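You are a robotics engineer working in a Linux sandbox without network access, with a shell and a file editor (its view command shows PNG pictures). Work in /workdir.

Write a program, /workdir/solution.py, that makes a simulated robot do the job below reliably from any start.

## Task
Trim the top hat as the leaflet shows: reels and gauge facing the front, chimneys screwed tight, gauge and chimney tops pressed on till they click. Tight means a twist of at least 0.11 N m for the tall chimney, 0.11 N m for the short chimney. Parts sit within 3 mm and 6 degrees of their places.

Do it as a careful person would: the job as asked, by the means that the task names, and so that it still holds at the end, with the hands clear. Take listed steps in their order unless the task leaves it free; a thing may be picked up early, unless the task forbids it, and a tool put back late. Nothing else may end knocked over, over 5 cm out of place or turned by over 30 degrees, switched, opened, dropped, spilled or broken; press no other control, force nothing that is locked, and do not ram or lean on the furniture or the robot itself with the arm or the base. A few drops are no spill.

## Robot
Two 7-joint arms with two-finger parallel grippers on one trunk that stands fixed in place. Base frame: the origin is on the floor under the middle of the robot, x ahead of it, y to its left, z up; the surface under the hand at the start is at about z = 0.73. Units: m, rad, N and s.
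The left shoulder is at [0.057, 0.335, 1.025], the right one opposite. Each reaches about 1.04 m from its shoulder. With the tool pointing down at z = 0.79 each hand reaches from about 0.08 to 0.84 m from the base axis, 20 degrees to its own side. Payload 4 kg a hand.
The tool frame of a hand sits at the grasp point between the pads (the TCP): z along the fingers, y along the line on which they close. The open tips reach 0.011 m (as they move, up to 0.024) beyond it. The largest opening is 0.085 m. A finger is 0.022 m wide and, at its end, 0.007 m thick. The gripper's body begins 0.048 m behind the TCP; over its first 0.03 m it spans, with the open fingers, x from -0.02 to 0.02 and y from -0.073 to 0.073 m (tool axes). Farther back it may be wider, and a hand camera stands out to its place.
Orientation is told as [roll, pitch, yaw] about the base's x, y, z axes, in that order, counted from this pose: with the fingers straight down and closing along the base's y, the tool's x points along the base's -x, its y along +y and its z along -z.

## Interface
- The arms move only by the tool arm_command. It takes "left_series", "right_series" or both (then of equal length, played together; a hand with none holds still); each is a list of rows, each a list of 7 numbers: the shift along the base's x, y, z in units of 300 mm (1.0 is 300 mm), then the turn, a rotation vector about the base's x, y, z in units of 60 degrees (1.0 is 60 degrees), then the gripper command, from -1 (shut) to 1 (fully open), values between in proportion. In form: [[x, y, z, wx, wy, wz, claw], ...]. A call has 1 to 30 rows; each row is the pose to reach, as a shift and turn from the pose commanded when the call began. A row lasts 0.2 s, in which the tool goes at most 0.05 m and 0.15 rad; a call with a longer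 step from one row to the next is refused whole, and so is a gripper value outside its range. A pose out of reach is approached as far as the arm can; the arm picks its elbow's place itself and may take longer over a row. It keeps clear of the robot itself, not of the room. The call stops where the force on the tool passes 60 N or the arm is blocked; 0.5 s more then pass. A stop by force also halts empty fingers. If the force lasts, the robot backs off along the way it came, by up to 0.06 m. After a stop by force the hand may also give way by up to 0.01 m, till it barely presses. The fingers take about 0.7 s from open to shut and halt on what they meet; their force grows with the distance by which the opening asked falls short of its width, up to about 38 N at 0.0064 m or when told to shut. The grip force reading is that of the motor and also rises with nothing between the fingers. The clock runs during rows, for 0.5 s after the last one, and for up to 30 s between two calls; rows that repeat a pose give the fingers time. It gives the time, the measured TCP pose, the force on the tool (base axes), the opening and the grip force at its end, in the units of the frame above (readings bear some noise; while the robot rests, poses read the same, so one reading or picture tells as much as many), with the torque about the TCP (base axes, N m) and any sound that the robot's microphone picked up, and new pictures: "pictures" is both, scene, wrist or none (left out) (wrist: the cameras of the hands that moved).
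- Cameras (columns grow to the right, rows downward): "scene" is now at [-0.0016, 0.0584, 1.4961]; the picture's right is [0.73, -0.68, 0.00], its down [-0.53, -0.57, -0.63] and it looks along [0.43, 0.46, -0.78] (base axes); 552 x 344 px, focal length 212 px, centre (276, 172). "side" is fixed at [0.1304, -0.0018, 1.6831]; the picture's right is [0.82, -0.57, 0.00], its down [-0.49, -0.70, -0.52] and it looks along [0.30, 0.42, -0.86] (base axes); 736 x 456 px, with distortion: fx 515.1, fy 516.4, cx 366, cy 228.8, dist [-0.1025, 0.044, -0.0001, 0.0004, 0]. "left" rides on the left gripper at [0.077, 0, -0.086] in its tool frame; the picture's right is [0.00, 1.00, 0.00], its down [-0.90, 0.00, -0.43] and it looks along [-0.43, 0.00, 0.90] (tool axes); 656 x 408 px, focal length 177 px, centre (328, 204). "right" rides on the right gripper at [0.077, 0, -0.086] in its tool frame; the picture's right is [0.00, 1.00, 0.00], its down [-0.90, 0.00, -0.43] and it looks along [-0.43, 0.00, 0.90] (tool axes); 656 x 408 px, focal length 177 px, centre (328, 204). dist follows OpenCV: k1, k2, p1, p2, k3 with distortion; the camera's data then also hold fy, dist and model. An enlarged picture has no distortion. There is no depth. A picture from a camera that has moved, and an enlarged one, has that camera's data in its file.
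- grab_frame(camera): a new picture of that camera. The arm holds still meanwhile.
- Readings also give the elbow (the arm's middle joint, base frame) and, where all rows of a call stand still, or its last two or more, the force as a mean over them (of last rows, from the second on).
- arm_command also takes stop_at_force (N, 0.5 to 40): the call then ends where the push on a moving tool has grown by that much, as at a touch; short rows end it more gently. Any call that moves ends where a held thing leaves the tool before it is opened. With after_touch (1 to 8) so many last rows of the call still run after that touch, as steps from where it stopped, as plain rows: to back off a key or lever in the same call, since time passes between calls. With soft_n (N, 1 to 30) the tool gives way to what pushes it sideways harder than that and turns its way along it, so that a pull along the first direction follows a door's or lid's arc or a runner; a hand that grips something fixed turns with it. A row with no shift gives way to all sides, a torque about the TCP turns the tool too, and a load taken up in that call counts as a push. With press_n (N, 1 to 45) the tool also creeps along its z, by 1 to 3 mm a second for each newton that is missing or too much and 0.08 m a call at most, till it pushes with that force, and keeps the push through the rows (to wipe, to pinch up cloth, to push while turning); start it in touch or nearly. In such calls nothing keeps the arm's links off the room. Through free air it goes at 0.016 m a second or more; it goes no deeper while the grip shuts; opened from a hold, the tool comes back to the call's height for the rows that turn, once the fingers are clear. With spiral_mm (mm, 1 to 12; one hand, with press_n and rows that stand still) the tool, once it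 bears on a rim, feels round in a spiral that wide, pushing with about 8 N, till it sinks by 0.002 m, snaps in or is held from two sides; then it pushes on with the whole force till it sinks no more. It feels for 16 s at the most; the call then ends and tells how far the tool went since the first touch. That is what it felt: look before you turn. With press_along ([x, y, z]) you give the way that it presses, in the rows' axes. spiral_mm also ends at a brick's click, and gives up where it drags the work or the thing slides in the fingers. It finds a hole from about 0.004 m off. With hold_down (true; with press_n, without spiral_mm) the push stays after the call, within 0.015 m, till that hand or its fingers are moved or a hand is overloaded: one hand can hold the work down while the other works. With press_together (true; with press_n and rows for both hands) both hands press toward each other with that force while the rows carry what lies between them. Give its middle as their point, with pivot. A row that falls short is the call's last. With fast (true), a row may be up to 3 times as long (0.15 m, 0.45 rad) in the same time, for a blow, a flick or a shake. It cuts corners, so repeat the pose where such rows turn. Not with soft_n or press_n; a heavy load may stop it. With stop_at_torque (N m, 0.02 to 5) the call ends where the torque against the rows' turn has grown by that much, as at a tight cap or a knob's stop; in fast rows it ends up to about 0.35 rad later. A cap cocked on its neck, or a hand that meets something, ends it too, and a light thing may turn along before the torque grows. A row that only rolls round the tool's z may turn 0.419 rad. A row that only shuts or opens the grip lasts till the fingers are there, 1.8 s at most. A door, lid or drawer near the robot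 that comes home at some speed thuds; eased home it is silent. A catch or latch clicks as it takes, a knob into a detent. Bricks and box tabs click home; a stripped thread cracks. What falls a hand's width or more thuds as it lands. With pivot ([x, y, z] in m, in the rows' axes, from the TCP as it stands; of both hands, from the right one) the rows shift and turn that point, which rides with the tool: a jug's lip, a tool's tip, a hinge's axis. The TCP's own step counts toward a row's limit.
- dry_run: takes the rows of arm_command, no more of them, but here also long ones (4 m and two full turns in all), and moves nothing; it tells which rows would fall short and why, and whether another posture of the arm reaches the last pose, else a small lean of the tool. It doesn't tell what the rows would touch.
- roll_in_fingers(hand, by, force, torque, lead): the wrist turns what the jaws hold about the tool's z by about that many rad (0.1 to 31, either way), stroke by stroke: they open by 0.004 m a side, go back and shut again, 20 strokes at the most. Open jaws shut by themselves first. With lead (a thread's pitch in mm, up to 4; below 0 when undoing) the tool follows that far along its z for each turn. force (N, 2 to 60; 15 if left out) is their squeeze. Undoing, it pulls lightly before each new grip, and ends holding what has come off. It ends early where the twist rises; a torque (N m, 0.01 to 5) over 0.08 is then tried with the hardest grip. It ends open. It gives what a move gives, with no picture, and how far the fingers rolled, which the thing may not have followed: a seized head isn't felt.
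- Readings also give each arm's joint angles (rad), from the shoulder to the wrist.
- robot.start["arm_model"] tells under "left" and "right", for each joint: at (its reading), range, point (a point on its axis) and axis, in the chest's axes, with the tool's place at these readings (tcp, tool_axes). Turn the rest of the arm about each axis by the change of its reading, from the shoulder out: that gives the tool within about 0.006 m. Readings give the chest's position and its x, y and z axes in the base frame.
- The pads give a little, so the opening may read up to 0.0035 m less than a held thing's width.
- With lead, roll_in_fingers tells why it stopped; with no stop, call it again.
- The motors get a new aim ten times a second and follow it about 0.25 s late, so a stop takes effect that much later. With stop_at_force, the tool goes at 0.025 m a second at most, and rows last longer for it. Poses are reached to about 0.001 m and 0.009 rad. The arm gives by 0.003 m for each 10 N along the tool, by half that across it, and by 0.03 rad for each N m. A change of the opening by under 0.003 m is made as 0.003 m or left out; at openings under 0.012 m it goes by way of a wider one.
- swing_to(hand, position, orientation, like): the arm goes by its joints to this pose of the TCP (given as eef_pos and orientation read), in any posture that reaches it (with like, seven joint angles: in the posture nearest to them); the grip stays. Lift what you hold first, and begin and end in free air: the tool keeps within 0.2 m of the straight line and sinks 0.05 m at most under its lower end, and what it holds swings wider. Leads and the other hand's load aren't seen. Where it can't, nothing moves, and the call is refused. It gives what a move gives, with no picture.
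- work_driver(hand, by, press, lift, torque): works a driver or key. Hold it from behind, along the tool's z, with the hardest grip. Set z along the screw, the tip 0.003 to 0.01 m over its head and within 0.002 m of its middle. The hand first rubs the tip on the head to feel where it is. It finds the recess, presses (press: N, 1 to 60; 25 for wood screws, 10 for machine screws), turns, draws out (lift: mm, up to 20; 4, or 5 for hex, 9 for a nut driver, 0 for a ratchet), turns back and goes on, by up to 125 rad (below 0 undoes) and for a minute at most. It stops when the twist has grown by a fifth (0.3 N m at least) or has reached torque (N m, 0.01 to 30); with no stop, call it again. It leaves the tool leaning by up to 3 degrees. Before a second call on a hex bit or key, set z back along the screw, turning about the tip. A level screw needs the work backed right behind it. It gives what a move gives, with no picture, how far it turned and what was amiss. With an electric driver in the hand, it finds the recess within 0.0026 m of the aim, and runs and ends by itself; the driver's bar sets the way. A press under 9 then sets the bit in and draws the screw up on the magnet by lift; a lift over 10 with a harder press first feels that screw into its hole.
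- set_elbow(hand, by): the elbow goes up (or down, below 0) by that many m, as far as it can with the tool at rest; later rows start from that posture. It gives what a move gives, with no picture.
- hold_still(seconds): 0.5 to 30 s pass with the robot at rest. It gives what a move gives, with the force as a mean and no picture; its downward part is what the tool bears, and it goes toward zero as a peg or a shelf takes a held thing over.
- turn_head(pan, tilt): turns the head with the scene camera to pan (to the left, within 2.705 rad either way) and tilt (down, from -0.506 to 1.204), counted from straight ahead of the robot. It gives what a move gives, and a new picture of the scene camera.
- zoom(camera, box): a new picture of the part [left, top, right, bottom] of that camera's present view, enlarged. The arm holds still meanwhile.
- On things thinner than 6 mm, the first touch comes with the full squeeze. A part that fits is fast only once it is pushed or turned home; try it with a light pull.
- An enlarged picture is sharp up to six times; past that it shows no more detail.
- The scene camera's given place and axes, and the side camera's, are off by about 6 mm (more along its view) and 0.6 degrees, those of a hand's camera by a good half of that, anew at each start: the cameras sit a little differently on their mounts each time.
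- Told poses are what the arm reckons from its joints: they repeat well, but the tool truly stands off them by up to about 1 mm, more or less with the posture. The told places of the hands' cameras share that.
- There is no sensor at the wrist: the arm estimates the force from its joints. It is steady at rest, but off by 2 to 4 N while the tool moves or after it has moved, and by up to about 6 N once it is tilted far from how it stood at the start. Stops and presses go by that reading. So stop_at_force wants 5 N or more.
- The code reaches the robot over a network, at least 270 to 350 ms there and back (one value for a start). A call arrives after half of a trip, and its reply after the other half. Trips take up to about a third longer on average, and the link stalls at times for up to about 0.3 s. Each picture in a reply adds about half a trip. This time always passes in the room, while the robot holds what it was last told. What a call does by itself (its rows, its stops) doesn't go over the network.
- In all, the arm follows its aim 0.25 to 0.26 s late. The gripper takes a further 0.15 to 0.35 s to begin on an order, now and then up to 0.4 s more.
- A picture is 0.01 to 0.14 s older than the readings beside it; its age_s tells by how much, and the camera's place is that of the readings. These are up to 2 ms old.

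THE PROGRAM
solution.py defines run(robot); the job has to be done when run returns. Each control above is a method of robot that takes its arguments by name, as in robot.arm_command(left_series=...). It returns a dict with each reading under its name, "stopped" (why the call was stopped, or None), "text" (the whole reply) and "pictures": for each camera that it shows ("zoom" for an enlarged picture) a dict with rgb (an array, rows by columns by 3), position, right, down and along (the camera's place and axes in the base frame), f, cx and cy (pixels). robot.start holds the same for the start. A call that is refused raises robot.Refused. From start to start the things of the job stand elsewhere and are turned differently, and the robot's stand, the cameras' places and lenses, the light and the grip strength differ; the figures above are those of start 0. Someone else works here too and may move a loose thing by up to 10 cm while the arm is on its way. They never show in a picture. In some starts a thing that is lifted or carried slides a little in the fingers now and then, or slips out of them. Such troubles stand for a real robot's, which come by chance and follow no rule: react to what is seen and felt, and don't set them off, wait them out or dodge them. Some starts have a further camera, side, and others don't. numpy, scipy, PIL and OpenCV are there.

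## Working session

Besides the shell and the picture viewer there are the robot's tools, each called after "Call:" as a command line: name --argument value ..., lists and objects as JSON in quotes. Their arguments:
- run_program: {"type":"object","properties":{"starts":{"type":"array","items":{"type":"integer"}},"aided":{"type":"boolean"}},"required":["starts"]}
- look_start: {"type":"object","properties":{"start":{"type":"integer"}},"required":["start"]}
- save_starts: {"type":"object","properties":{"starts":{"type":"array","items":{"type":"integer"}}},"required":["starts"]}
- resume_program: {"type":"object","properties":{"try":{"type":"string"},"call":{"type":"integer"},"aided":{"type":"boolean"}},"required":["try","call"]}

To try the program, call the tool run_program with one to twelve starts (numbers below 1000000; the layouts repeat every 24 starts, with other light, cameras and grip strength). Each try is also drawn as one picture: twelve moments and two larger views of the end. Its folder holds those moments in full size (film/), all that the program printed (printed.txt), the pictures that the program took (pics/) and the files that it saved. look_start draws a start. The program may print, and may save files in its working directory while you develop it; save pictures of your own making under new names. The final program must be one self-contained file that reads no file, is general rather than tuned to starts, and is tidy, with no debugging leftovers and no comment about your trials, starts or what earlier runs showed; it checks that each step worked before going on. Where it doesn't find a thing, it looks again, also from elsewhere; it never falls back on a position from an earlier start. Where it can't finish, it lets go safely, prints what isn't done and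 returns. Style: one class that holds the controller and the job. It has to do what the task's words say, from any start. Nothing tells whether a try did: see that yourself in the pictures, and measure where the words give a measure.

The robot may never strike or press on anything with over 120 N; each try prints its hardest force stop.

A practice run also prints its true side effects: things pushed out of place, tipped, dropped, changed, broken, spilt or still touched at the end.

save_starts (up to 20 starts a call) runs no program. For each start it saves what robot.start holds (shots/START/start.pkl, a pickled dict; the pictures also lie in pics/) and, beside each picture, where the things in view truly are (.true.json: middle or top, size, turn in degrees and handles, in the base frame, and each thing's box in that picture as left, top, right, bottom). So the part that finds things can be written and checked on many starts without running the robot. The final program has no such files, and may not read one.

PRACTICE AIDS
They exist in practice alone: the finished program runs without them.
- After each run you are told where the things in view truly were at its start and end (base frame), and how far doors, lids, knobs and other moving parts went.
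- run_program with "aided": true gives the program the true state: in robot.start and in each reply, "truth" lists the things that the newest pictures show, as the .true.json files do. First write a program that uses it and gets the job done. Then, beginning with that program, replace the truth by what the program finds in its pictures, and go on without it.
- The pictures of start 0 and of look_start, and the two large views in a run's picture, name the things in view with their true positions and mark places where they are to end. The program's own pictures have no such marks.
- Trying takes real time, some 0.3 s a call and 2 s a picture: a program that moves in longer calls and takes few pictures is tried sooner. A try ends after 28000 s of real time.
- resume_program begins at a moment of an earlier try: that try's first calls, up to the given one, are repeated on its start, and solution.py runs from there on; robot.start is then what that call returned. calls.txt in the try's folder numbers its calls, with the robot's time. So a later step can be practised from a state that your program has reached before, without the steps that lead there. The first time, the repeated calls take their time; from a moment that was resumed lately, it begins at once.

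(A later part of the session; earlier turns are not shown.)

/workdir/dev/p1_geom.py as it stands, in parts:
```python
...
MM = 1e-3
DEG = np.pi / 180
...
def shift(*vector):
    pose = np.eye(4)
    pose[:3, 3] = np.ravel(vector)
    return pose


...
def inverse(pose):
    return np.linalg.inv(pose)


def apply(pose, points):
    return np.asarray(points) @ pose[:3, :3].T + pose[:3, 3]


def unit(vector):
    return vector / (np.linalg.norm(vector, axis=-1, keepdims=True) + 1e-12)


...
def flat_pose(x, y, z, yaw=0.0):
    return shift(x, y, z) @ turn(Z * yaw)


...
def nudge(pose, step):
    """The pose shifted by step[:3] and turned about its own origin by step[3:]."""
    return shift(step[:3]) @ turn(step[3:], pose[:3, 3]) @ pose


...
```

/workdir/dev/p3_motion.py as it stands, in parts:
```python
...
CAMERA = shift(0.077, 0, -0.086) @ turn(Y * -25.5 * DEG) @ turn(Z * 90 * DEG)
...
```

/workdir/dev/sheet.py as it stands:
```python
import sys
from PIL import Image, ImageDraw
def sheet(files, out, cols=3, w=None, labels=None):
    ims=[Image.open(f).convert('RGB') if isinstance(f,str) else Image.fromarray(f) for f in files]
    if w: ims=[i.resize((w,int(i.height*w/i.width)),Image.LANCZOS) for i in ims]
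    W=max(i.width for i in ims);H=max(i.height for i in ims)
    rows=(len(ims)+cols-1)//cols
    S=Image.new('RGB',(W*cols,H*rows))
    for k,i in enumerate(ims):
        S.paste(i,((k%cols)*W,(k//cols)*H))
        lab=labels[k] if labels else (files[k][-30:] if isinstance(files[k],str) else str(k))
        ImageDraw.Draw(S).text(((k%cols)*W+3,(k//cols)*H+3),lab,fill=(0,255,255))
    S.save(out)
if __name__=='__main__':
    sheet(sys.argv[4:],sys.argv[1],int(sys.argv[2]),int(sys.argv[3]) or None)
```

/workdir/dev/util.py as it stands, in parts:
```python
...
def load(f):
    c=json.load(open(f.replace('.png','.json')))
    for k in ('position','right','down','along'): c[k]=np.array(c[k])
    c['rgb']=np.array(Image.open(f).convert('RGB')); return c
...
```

```bash
cd /workdir; ls runs/ runs/007_start1; cut -c1-220 runs/007_start4/printed.txt
```

```text
runs/:
002_start0
003_start0
004_start1
004_start4
005_start0
006_start0
007_start1
007_start11
007_start3
007_start4
007_start6
007_start8

runs/007_start1:
calls.txt
film
film.png
pics
printed.txt
solution.py
 t 3.2 wall 2 p [0.3296, -0.4286, 1.08] err [-0.4  0.4  0. ] [ 0.1 -0.1  0. ] F [1.4, 0.7, -2.0] M [-0.21, 0.26, 0.11] w 0.0852 ff 0.1 j3,7 -0.911 2.087 spin -2.00 |  
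 t 6.4 wall 5 p [0.7825, 0.1685, 0.9524] err [ 0.  -0.5 -0.5] [0.  0.2 0.1] F [0.7, -2.7, 1.2] M [0.48, 0.03, -0.02] w 0.0852 ff 0.0 j3,7 -0.464 1.452 spin 1.60 |  
 t 6.4 wall 7 p [0.7825, 0.1685, 0.9524] err [ 0.  -0.5 -0.5] [0.  0.2 0.1] F [0.7, -2.7, 1.2] M [0.48, 0.03, -0.02] w 0.0852 ff 0.0 j3,7 -0.464 1.452 spin 1.60 |  
 t 10.3 wall 9 p [0.712, 0.1112, 0.9518] err [-0.1 -0.5 -0. ] [ 0.1 -0.   0.2] F [1.2, -1.7, -1.2] M [0.23, -0.05, -0.07] w 0.0852 ff 0.0 j3,7 -0.201 -0.061 spin -0.00 |  
 t 10.3 wall 10 p [0.712, 0.1112, 0.9518] err [-0.1 -0.5 -0. ] [ 0.1 -0.   0.2] F [1.2, -1.7, -1.2] M [0.23, -0.05, -0.07] w 0.0852 ff 0.0 j3,7 -0.201 -0.061 spin -0.00 |  
 t 12.8 wall 12 p [0.6749, 0.1245, 0.9066] err [ 0.4  0.6 -0.3] [ 0.1  0.  -0.1] F [0.0, -1.5, -0.9] M [0.3, -0.26, 0.04] w 0.0852 ff 0.1 j3,7 -0.333 -0.367 spin 0.00 |  
 t 12.8 wall 13 p [0.6749, 0.1245, 0.9066] err [ 0.4  0.6 -0.3] [ 0.1  0.  -0.1] F [0.0, -1.5, -0.9] M [0.3, -0.26, 0.04] w 0.0852 ff 0.1 j3,7 -0.333 -0.367 spin 0.00 |  
 t 16.8 wall 16 p [0.7287, 0.0251, 0.9507] err [-0.3 -0.1 -0.5] [ 0.1 -0.1 -0. ] F [0.0, -1.2, -0.6] M [0.19, -0.33, -0.06] w 0.0852 ff 0.1 j3,7 0.016 -1.593 spin -1.60 |  
 t 16.8 wall 17 p [0.7287, 0.0251, 0.9507] err [-0.3 -0.1 -0.5] [ 0.1 -0.1 -0. ] F [0.0, -1.2, -0.6] M [0.19, -0.33, -0.06] w 0.0852 ff 0.1 j3,7 0.016 -1.593 spin -1.60 |  
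 t 26.8 wall 26 p [0.5609, 0.1336, 1.0122] err [ 0.2  0.4 -0.8] [ 0.2  0.  -0.1] F [1.2, -0.6, -1.1] M [0.19, 0.04, 0.05] w 0.0852 ff 0.0 j3,7 -0.375 -0.15 spin -0.00 |  
 t 29.1 wall 28 p [0.4612, -0.0142, 1.0126] err [ 0.4  0.3 -0.4] [ 0.4 -0.  -0.2] F [0.5, -1.9, 0.2] M [0.43, -0.11, -0.12] w 0.0852 ff 0.1 j3,7 -0.459 -0.187 spin 0.00 |  
 t 32.5 wall 31 p [0.5972, -0.1515, 0.9956] err [0.1 0.4 0.1] [ 0.  -0.1 -0.2] F [1.0, -3.0, 0.4] M [0.61, -0.04, 0.01] w 0.0852 ff 0.1 j3,7 -0.38 -0.068 spin 0.00 |  
```

```bash
cd /workdir; for d in runs/007*; do echo $d $(stat -c '%w' $d | cut -c12-19) $(stat -c '%y' $d/solution.py $d/printed.txt $d/film.png | cut -c12-19); done; ls runs/007_start3; python3 - <<'EOF'
import sys,pickle; sys.path.insert(0,'dev')
from util import *
ims=[]
for s in (3,4,8):
    S=pickle.load(open(f'runs/007_start{s}/shots.pkl','rb'))
    ims+=[S[i]['rgb'] for i in (2,4,7,8)]
sheet(ims,'dev/a.png',4,492)
EOF
```

```text
runs/007_start1 00:28:05 00:28:05 00:28:17 00:00:00
runs/007_start11 00:28:05 00:28:05 00:28:16 00:00:00
runs/007_start3 00:28:37 00:28:37 00:29:04 00:00:00
runs/007_start4 00:28:05 00:28:05 00:28:38 00:00:00
runs/007_start6 00:28:05 00:28:05 00:28:17 00:00:00
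runs/007_start8 00:28:39 00:28:39 00:29:06 00:00:00
calls.txt
film
film.png
pics
printed.txt
shots.pkl
solution.py
```

View /workdir/dev/a.png

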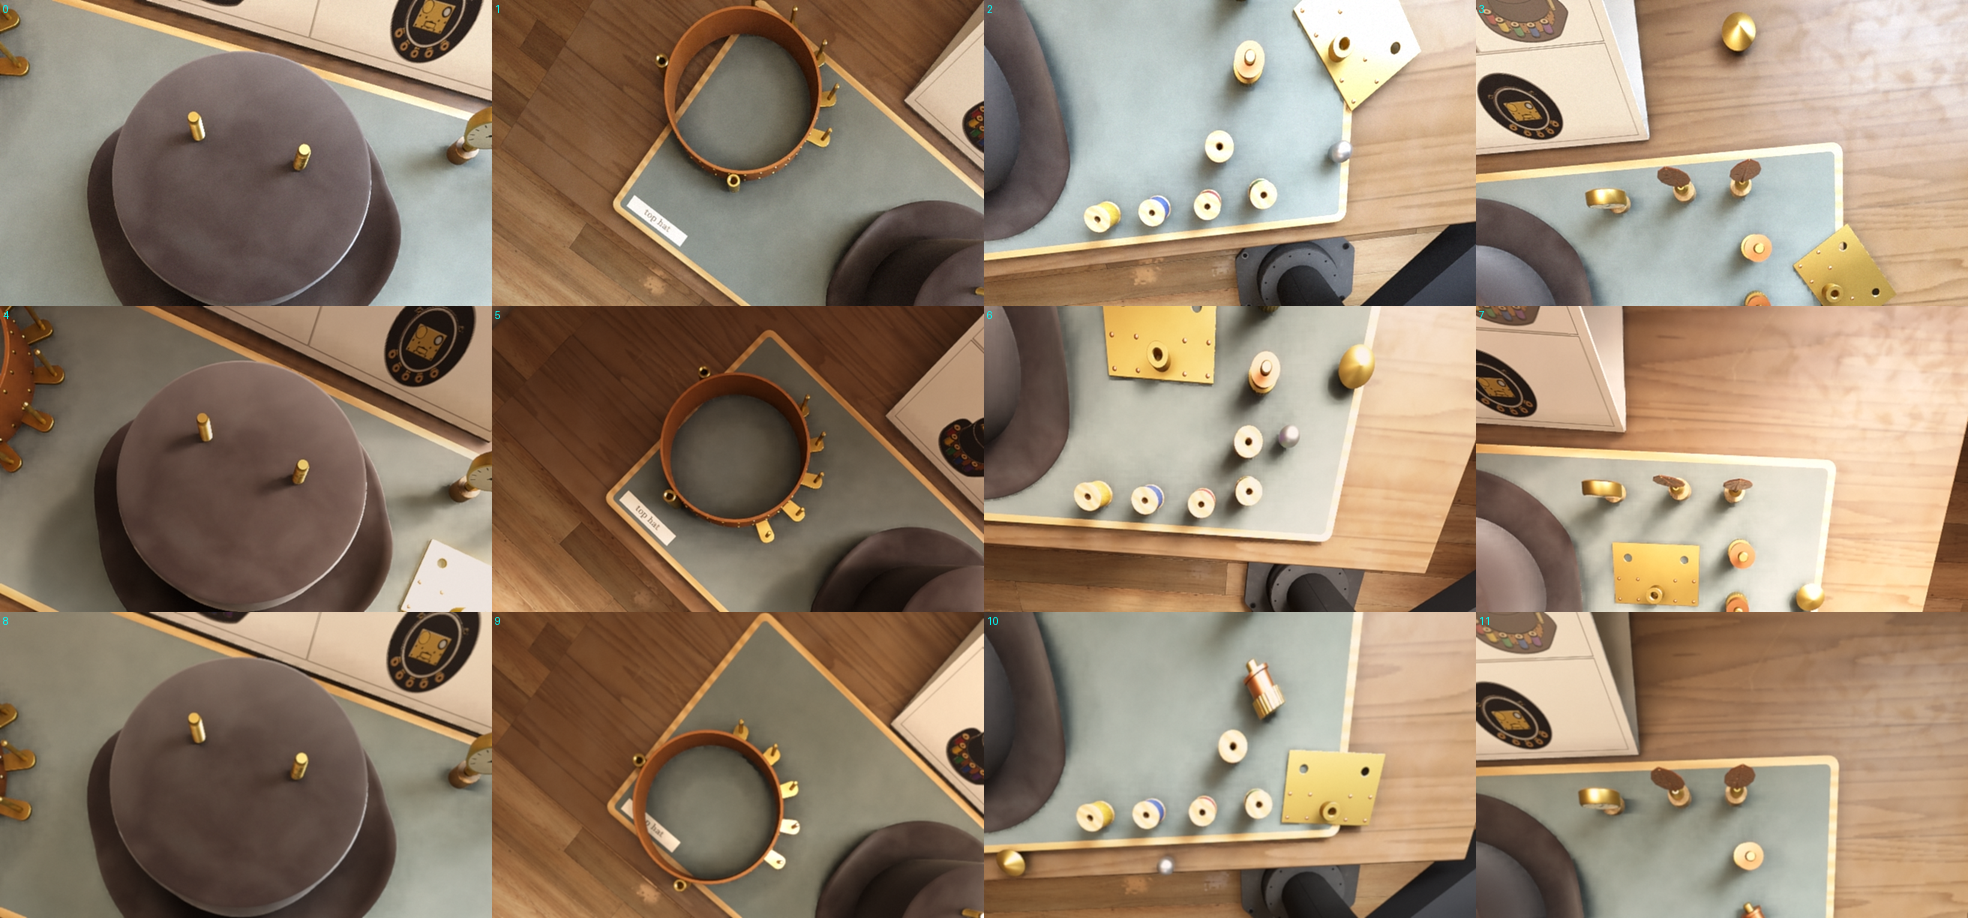

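```bash
cd /workdir
cat > dev/p2_solid.py <<'EOF'

# ---------------------------------------------------------------- solids (made in mm, kept in m)

def rod(radius, z0, z1, stuff, top=None, bore=0.0, at=np.eye(4), rims="both"):
    """A cylinder, cone or tube round the z axis of `at`; `rims` names the ends that show an edge."""
    top = radius if top is None else top
    return Record(round=True, at=at, z=(z0 * MM, z1 * MM), r=(radius * MM, top * MM), bore=bore * MM,
                  stuff=stuff, rims=rims, middle=apply(at, Z * (z0 + z1) / 2 * MM),
                  size=np.hypot(max(radius, top), (z1 - z0) / 2) * MM)


def slab(outline, z0, z1, stuff, at=np.eye(4)):
    """A prism on a convex outline, given counter-clockwise."""
    corners = np.array(outline) * MM
    sides = unit(np.roll(corners, -1, 0) - corners)
    normals = np.column_stack([sides[:, 1], -sides[:, 0]])
    middle = corners.mean(0)
    return Record(round=False, at=at, z=(z0 * MM, z1 * MM), corners=corners, normals=normals,
                  offsets=np.sum(normals * corners, 1), stuff=stuff, rims="both",
                  middle=apply(at, [*middle, (z0 + z1) / 2 * MM]),
                  size=np.hypot(np.linalg.norm(corners - middle, axis=1).max(), (z1 - z0) / 2 * MM))


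def box(xs, ys, zs, stuff=None, at=np.eye(4)):
    return slab([(xs[0], ys[0]), (xs[1], ys[0]), (xs[1], ys[1]), (xs[0], ys[1])], *zs, stuff, at)


def placed(solids, pose):
    return [Record(**{**vars(s), "at": pose @ s.at, "middle": apply(pose, s.middle)}) for s in solids]


def local(solid, points):
    return (points - solid.at[:3, 3]) @ solid.at[:3, :3]


def distance(solid, points):
    """How far points are outside a solid; below zero inside it."""
    q = local(solid, points)
    (z0, z1), z = solid.z, q[..., 2]
    if solid.round:
        radial = np.hypot(q[..., 0], q[..., 1])
        wall = radial - np.interp(z, solid.z, solid.r)
        side = np.maximum(wall, solid.bore - radial) if solid.bore else wall
    else:
        side = np.max(q[..., :2] @ solid.normals.T - solid.offsets, -1)
    end = np.maximum(z0 - z, z - z1)
    return np.hypot(np.maximum(side, 0), np.maximum(end, 0)) + np.minimum(np.maximum(side, end), 0)


def hidden(solids, points, eye, skin=0.15 * MM):
    """Which points have one of the solids between them and the eye."""
    result = np.zeros(len(points), bool)
    sight = unit(points - eye)
    for solid in solids:
        near = np.linalg.norm(np.cross(solid.middle - eye, sight), axis=1) < solid.size
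        index = np.flatnonzero(near & ~result)
        if not len(index):
            continue
        start = local(solid, points[index])
        ray = local(solid, eye) - start + 1e-12
        ends = (np.array([[solid.z[0] + skin], [solid.z[1] - skin]]) - start[:, 2]) / ray[:, 2]
        enter, leave = np.maximum(ends.min(0), 0), np.minimum(ends.max(0), 1)
        if solid.round:
            slope = (solid.r[1] - solid.r[0]) / (solid.z[1] - solid.z[0])
            wall, growth = solid.r[0] - skin + slope * (start[:, 2] - solid.z[0]), slope * ray[:, 2]
            square = np.sum(ray[:, :2] ** 2, 1) - growth ** 2 + 1e-15
            closest = (wall * growth - np.sum(start[:, :2] * ray[:, :2], 1)) / square
            t = np.array([enter, leave, np.clip(closest, enter, np.maximum(enter, leave))])
            radial = np.hypot(start[:, 0] + t * ray[:, 0], start[:, 1] + t * ray[:, 1])
            hit = np.any(radial < wall + t * growth, 0) & (radial.max(0) > solid.bore + skin * bool(solid.bore))
        else:
            rate = ray[:, :2] @ solid.normals.T
            t = (solid.offsets - skin - start[:, :2] @ solid.normals.T) / rate
            enter = np.maximum(enter, np.where(rate < 0, t, 0).max(1))
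            leave = np.minimum(leave, np.where(rate > 0, t, 1).min(1))
            hit = True
        result[index] = hit & (enter < leave)
    return result


def circle(radius, z, spacing):
    angle = np.linspace(0, 2 * np.pi, max(8, int(2 * np.pi * radius / spacing)), endpoint=False)
    c, s = np.cos(angle), np.sin(angle)
    return np.column_stack([radius * c, radius * s, z + 0 * c]), np.column_stack([-s, c, 0 * c])


def segment(start, end, spacing):
    count = int(np.linalg.norm(end - start) / spacing + 0.5)
    share = (np.arange(count)[:, None] + 0.5) / max(count, 1)
    return start + share * (end - start), np.tile(unit(end - start), (count, 1))


def outline(solid, eye, spacing):
    """Points on a solid's rims and on its silhouette from the eye, with the direction of the edge."""
    ends = {"both": (0, 1), "foot": (0,), "top": (1,), "none": ()}[solid.rims]
    lines = [(np.zeros((0, 3)), np.zeros((0, 3)))]
    if solid.round:
        for end in ends:
            lines += [circle(r, solid.z[end], spacing) for r in (solid.r[end], solid.bore) if r]
        e = local(solid, eye)
        slope = (solid.r[1] - solid.r[0]) / (solid.z[1] - solid.z[0])
        cosine = (solid.r[0] + slope * (e[2] - solid.z[0])) / (np.hypot(e[0], e[1]) + 1e-9)
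        if abs(cosine) < 1:
            for angle in np.arctan2(e[1], e[0]) + np.arccos(cosine) * np.array([1, -1]):
                a, b = (np.array([r * np.cos(angle), r * np.sin(angle), z]) for r, z in zip(solid.r, solid.z))
                lines.append(segment(a, b, spacing))
    else:
        for a, b in zip(solid.corners, np.roll(solid.corners, -1, 0)):
            lines += [segment(np.r_[a, solid.z[end]], np.r_[b, solid.z[end]], spacing) for end in ends]
    points, directions = (np.concatenate(column) for column in zip(*lines))
    return apply(solid.at, points), directions @ solid.at[:3, :3].T


def edges(solids, eye, spacing, screens=()):
    """The edges of the solids that the eye can see past the solids themselves and the screens."""
    lines = [outline(solid, eye, spacing) for solid in solids if solid.stuff]
    points, directions = (np.concatenate(column) for column in zip(*lines))
    shown = ~hidden([*solids, *screens], points, eye)
    return points[shown], directions[shown]


def surface(solid, spacing):
    """Points spread over a solid's side and ends."""
    levels = np.linspace(*solid.z, max(2, int(np.ceil((solid.z[1] - solid.z[0]) / spacing)) + 1))
    if solid.round:
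        rings = [(np.interp(z, solid.z, solid.r), z) for z in levels]
        rings += [(r, z) for z, wall in zip(solid.z, solid.r)
                  for r in np.arange(wall - spacing, solid.bore, -spacing)]
        points = np.concatenate([circle(r, z, spacing)[0] for r, z in rings])
    else:
        corners = solid.corners
        rim = np.concatenate([np.linspace(a, b, int(np.ceil(np.linalg.norm(b - a) / spacing)), endpoint=False)
                              for a, b in zip(corners, np.roll(corners, -1, 0))])
        axes = [np.arange(low + spacing / 2, high, spacing) for low, high in zip(corners.min(0), corners.max(0))]
        face = np.stack(np.meshgrid(*axes), -1).reshape(-1, 2)
        face = face[np.max(face @ solid.normals.T - solid.offsets, 1) < 0]
        layers = [(rim, z) for z in levels] + [(face, z) for z in solid.z]
        points = np.concatenate([np.column_stack([flat, np.full(len(flat), z)]) for flat, z in layers])
    return apply(solid.at, points)

EOF
cat > dev/p4_see.py <<'EOF'

# ---------------------------------------------------------------- pictures

def make_view(picture, camera, screens=()):
    """A picture with its camera's pose and the fields that the searches read."""
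    rgb = picture["rgb"].astype(np.float32)
    smooth = cv2.GaussianBlur(np.log(rgb + 30), (0, 0), 0.9)
    gx, gy = (cv2.Sobel(smooth, cv2.CV_32F, *order, scale=1 / 8) for order in ((1, 0), (0, 1)))
    xx, yy, xy = (np.sum(product, 2) for product in (gx * gx, gy * gy, gx * gy))
    noise = max(float(np.percentile(xx + yy, 40)), 2e-5)
    return Record(camera=camera, f=picture["f"], centre=np.array([picture["cx"], picture["cy"]]) - 0.5,
                  size=np.array(rgb.shape[1::-1]), colour=cv2.GaussianBlur(rgb, (0, 0), 0.9), screens=screens,
                  gradient=np.dstack([xx - yy, 2 * xy, xx + yy]), noise=noise)


def project(view, points, camera=None):
    camera = view.camera if camera is None else camera
    q = (points - camera[:3, 3]) @ camera[:3, :3]
    return view.centre + view.f * q[..., :2] / np.maximum(q[..., 2:], 1e-3)


def inside(view, pixels, border=3):
    return np.all((pixels > border) & (pixels < view.size - 1 - border), -1)


def sample(field, pixels):
    grid = pixels.astype(np.float32).reshape(-1, pixels.shape[-2], 2)
    return cv2.remap(field, grid, None, cv2.INTER_LINEAR).reshape(*pixels.shape[:-1], -1)


def seen_edges(view, solids, pose, pitch, screens=()):
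    """Visible edge points about `pitch` pixels apart, their pixels and the edges' normals there."""
    eye, solids = view.camera[:3, 3], placed(solids, pose)
    spacing = pitch * np.linalg.norm(pose[:3, 3] - eye) / view.f
    points, directions = edges(solids, eye, spacing, [*view.screens, *screens])
    pixels = project(view, points)
    tangent = unit(project(view, points + directions * 1e-4) - pixels)
    return points, pixels, tangent[:, ::-1] * (1, -1)


def doubled(normals):
    return np.column_stack([normals[:, 0] ** 2 - normals[:, 1] ** 2, 2 * normals[:, 0] * normals[:, 1]])


def match_edges(view, pixels, normals, reach):
    """For each edge point the offset along its normal of the picture's likeliest edge, and its quality."""
    steps = np.arange(-int(2 * reach) - 2, int(2 * reach) + 3)
    g = sample(view.gradient, pixels[:, None] + steps[:, None] * normals[:, None])
    aligned = np.sum(g[..., :2] * doubled(normals)[:, None], -1)
    strength = np.sqrt(np.maximum(aligned + g[..., 2], 0))
    before, here, after = strength[:, :-2], strength[:, 1:-1], strength[:, 2:]
    quality = np.maximum(aligned / (g[..., 2] + 12 * view.noise), 0)[:, 1:-1] ** 2
    quality *= (here >= before) & (here > after)
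    best = np.argmax(quality * here ** 0.3 * np.exp(-0.5 * (steps[1:-1] / reach) ** 2), 1)
    rows = np.arange(len(best))
    a, b, c = before[rows, best], here[rows, best], after[rows, best]
    return steps[1:-1][best] + np.clip(0.5 * (a - c) / (a - 2 * b + c - 1e-12), -0.5, 0.5), quality[rows, best]


def fit_edges(views, solids, model, spread, screens=(), reaches=(6, 4, 2.5, 1.5, 1.5)):
    """Finds the parameters with which the solids' edges lie on the pictures' edges.

    model(parameters) gives the solids' pose and each view's camera; `spread` is how far each
    parameter is likely to be from zero. Returns the parameters and the share of edges that fit.
    """
    spread, x = np.array(spread), np.zeros(len(spread))
    share = 0.0
    for reach in reaches:
        pose, cameras = model(x * spread)
        matches = []
        for view, camera in zip(views, cameras):
            view = Record(**{**vars(view), "camera": camera})
            points, pixels, normals = seen_edges(view, solids, pose, 4, screens)
            keep = inside(view, pixels, 2 * reach + 3)
            if keep.sum() < 12:
                return x * spread, 0.0
            offset, quality = match_edges(view, pixels[keep], normals[keep], reach)
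            goal = pixels[keep] + offset[:, None] * normals[keep]
            matches.append((apply(inverse(pose), points[keep]), goal, normals[keep], quality))
        quality = np.concatenate([match[3] for match in matches])

        def misfit(x):
            pose, cameras = model(x * spread)
            return np.concatenate([np.sum((project(view, apply(pose, points), camera) - goal) * normals, 1)
                                   for view, camera, (points, goal, normals, _) in zip(views, cameras, matches)])

        error = misfit(x)
        slope = np.column_stack([(misfit(x + 1e-3 * e) - error) * 1e3 for e in np.eye(len(x))])
        step = np.zeros(len(x))
        for _ in range(6):
            weight = 0.15 * quality / (1 + ((error + slope @ step) / (0.6 * reach)) ** 2) ** 2
            step = -np.linalg.solve(slope.T @ (slope * weight[:, None]) + np.eye(len(x)),
                                    slope.T @ (weight * error) + x)
        x = x + step
        share = np.mean(np.sqrt(quality) * np.exp(-0.5 * (misfit(x) / 1.3) ** 2))
    return x * spread, share


def fit_pose(views, solids, pose, spread, screens=(), **options):
    """Refines a pose; `spread` is the doubt about its shift and its turn, in the views' axes."""
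    cameras = [view.camera for view in views]
    step, share = fit_edges(views, solids, lambda x: (nudge(pose, x), cameras), spread, screens, **options)
    return nudge(pose, step), share

EOF
cat > dev/viz.py <<'EOF'
import sys,pickle; sys.path.insert(0,'/workdir/dev')
from util import *
def draw(view, items, scale=1, gamma=0.8):
    im=(255*(view.colour/255)**gamma).astype(np.uint8)
    im=cv2.resize(im,None,fx=scale,fy=scale,interpolation=cv2.INTER_CUBIC)
    for solids,pose in items:
        P,px,n=seen_edges(view,solids,pose,4)
        for q in px[inside(view,px,0)]:
            x,y=((q+0.5)*scale).astype(int); im[y:y+max(1,scale//2+1),x:x+max(1,scale//2+1)]=(0,255,0)
    return im
EOF
cat > dev/e1.py <<'EOF'
for f in ('p1_geom','p2_solid','p3_motion','p4_see','viz'): exec(open(f'/workdir/dev/{f}.py').read())
def hat(R=83,top=96,sx=32,sy=20,sr=4,sh=14):
    return [rod(R,4,top,'felt',rims='top')]+[s for x in (-sx,sx) for s in (rod(sr,top,top+sh-0.8,'brass',at=shift(x*MM,sy*MM,0),rims='foot'),rod(sr,top+sh-0.8,top+sh,'brass',top=sr-0.8,at=shift(x*MM,sy*MM,0),rims='top'))]
if __name__=='__main__':
  ims=[]
  for s in (3,4):
    S=pickle.load(open(f'runs/007_start{s}/shots.pkl','rb'))[:4]
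    t=[t for t in S[0]['truth'] if 'felt' in t['name']][0]
    H=flat_pose(*t['centre'][:2],0.739,t['yaw']*DEG)
    V=[make_view(p,p['tool']@CAMERA) for p in S]
    print(np.round(S[0]['position']-V[0].camera[:3,3],4), np.round(S[0]['along']-V[0].camera[:3,2],4), S[0]['f']/2.2)
    def model(x):
        M=nudge(CAMERA,x[6:]); return nudge(H,x[:6]),[p['tool']@M for p in S]
    x,sh=fit_edges(V,hat(),model,[3e-3,3e-3,1e-3,1e-4,1e-4,0.03]+[4e-3]*3+[0.008]*3,reaches=(15,12,9,6,4,3,2,1.5,1.5))
    print(np.round(x*1e3,2),sh)
    P,C=model(x)
    for v,c in zip(V,C): v.camera=c
    ims+=[draw(v,[(hat(),P)]) for v in V[1:]]
  sheet(ims,'dev/a.png',3)
EOF
time python3 dev/e1.py
```

```text
[ 0.0002 -0.0001 -0.0011] [ 0.0037 -0.0011  0.0011] 176.86363636363635
[ -3.37   0.97  -0.11   0.    -0.   -54.15   0.23  -0.14   3.51  -1.48
  -1.66  -4.18] 0.5637943525056391
[-0.0011  0.0012 -0.001 ] [ 0.0018 -0.0009  0.0003] 176.77272727272725
[-1.3   1.02 -0.54  0.    0.   -5.69  1.44 -2.15 -2.74  2.06  3.29 -0.8 ] 0.561306663764834
real	0m1.641s
user	0m1.613s
sys	0m0.112s
```

View /workdir/dev/a.png

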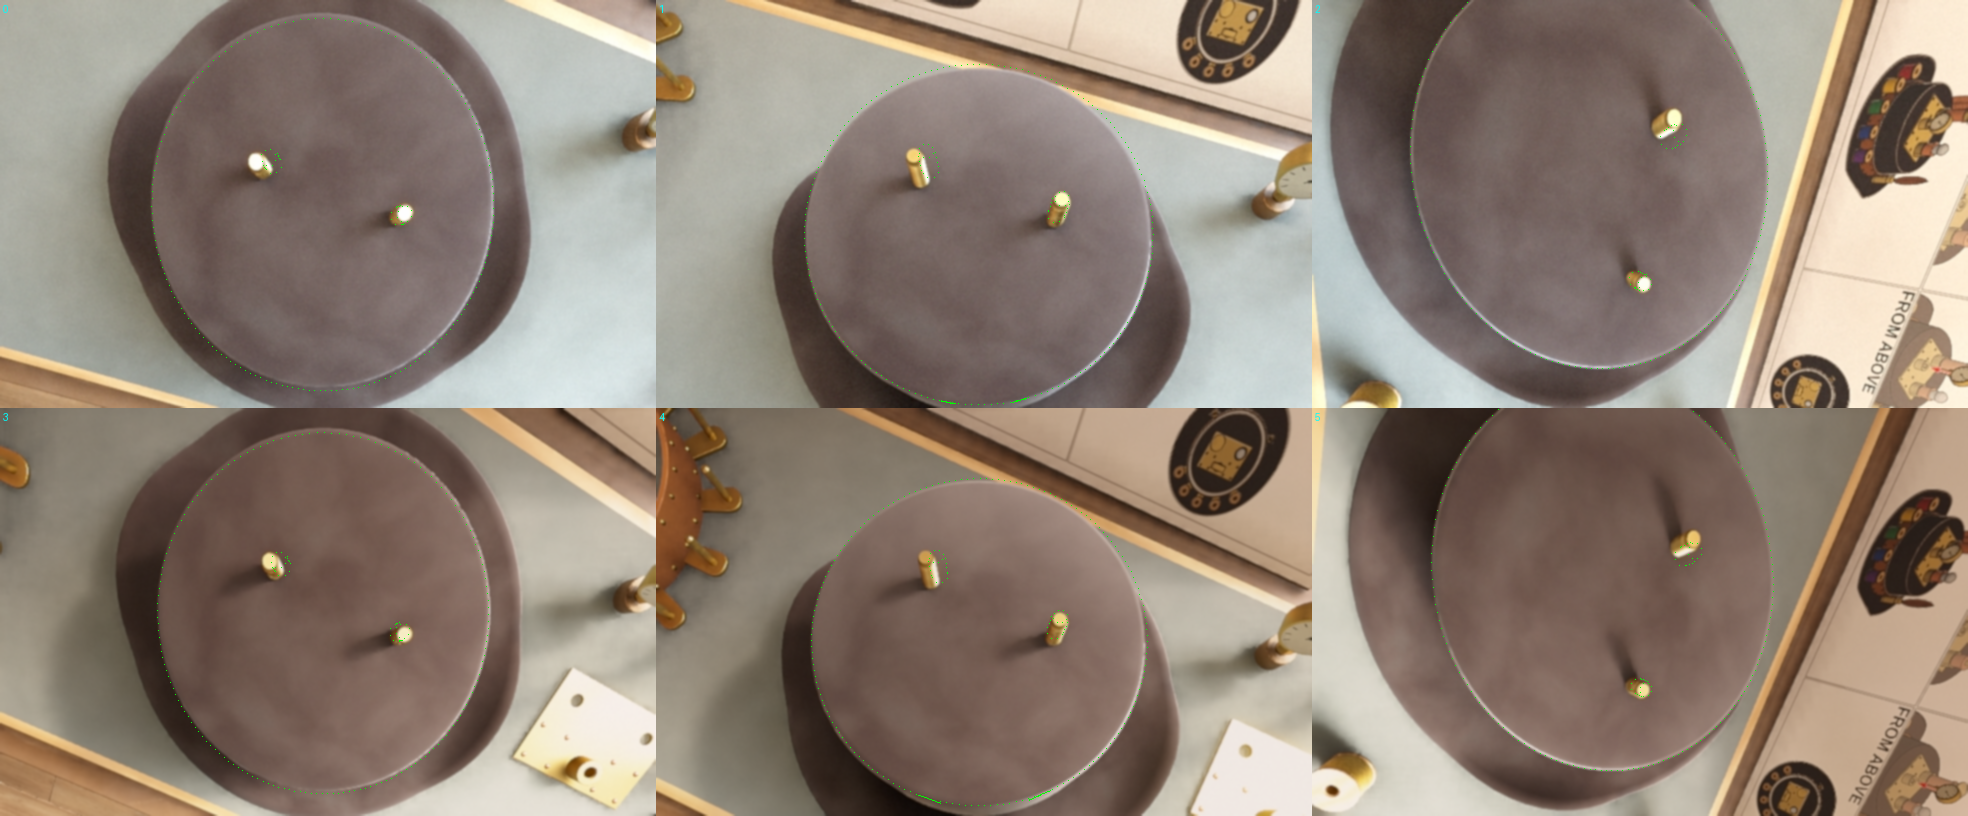

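```bash
cd /workdir && ls -la . dev runs && wc -l dev/*.py
```

```text
.:
total 44
drwxr-xr-x  7 agent agent 4096 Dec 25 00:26 .
drwxr-xr-x 22 root  root  4096 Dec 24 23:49 ..
drwxr-xr-x  2 agent agent 4096 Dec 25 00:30 dev
drwxr-xr-x  2 agent agent 4096 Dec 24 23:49 pics
drwxr-xr-x 14 agent agent 4096 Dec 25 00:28 runs
drwxr-xr-x 14 agent agent 4096 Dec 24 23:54 shots
-rw-r--r--  1 agent agent 9792 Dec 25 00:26 solution.py
drwxr-xr-x  3 agent agent 4096 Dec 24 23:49 start0

dev:
total 4664
drwxr-xr-x 2 agent agent    4096 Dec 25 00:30 .
drwxr-xr-x 7 agent agent    4096 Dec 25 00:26 ..
-rw-r--r-- 1 agent agent 1397058 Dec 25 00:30 a.png
-rw-r--r-- 1 agent agent 3294054 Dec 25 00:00 b.png
-rw-r--r-- 1 agent agent    4161 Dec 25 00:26 devbase.py
-rw-r--r-- 1 agent agent    1138 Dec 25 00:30 e1.py
-rw-r--r-- 1 agent agent    3288 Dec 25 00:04 lib0.py
-rw-r--r-- 1 agent agent    1776 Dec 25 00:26 p1_geom.py
-rw-r--r-- 1 agent agent    7158 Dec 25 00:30 p2_solid.py
-rw-r--r-- 1 agent agent    2925 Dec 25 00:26 p3_motion.py
-rw-r--r-- 1 agent agent    5339 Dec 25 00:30 p4_see.py
-rw-r--r-- 1 agent agent     779 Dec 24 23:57 sheet.py
-rw-r--r-- 1 agent agent     944 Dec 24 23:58 t1.py
-rw-r--r-- 1 agent agent     782 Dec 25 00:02 t2.py
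-rw-r--r-- 1 agent agent    2553 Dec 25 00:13 t3.py
-rw-r--r-- 1 agent agent     930 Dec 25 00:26 t4.py
-rw-r--r-- 1 agent agent    1337 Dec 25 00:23 util.py
-rw-r--r-- 1 agent agent     478 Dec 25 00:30 viz.py

runs:
total 56
drwxr-xr-x 14 agent agent 4096 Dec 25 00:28 .
drwxr-xr-x  7 agent agent 4096 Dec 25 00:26 ..
drwxr-xr-x  4 agent agent 4096 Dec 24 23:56 002_start0
drwxr-xr-x  4 agent agent 4096 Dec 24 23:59 003_start0
drwxr-xr-x  4 agent agent 4096 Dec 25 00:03 004_start1
drwxr-xr-x  4 agent agent 4096 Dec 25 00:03 004_start4
drwxr-xr-x  4 agent agent 4096 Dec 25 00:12 005_start0
drwxr-xr-x  4 agent agent 4096 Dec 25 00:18 006_start0
drwxr-xr-x  4 agent agent 4096 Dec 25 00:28 007_start1
drwxr-xr-x  4 agent agent 4096 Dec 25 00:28 007_start11
drwxr-xr-x  4 agent agent 4096 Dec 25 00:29 007_start3
drwxr-xr-x  4 agent agent 4096 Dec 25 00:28 007_start4
drwxr-xr-x  4 agent agent 4096 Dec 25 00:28 007_start6
drwxr-xr-x  4 agent agent 4096 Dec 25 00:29 007_start8
   67 dev/devbase.py
   19 dev/e1.py
   60 dev/lib0.py
   71 dev/p1_geom.py
  140 dev/p2_solid.py
   63 dev/p3_motion.py
  104 dev/p4_see.py
   15 dev/sheet.py
   22 dev/t1.py
   17 dev/t2.py
   50 dev/t3.py
   17 dev/t4.py
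   24 dev/util.py
   10 dev/viz.py
  679 total
```

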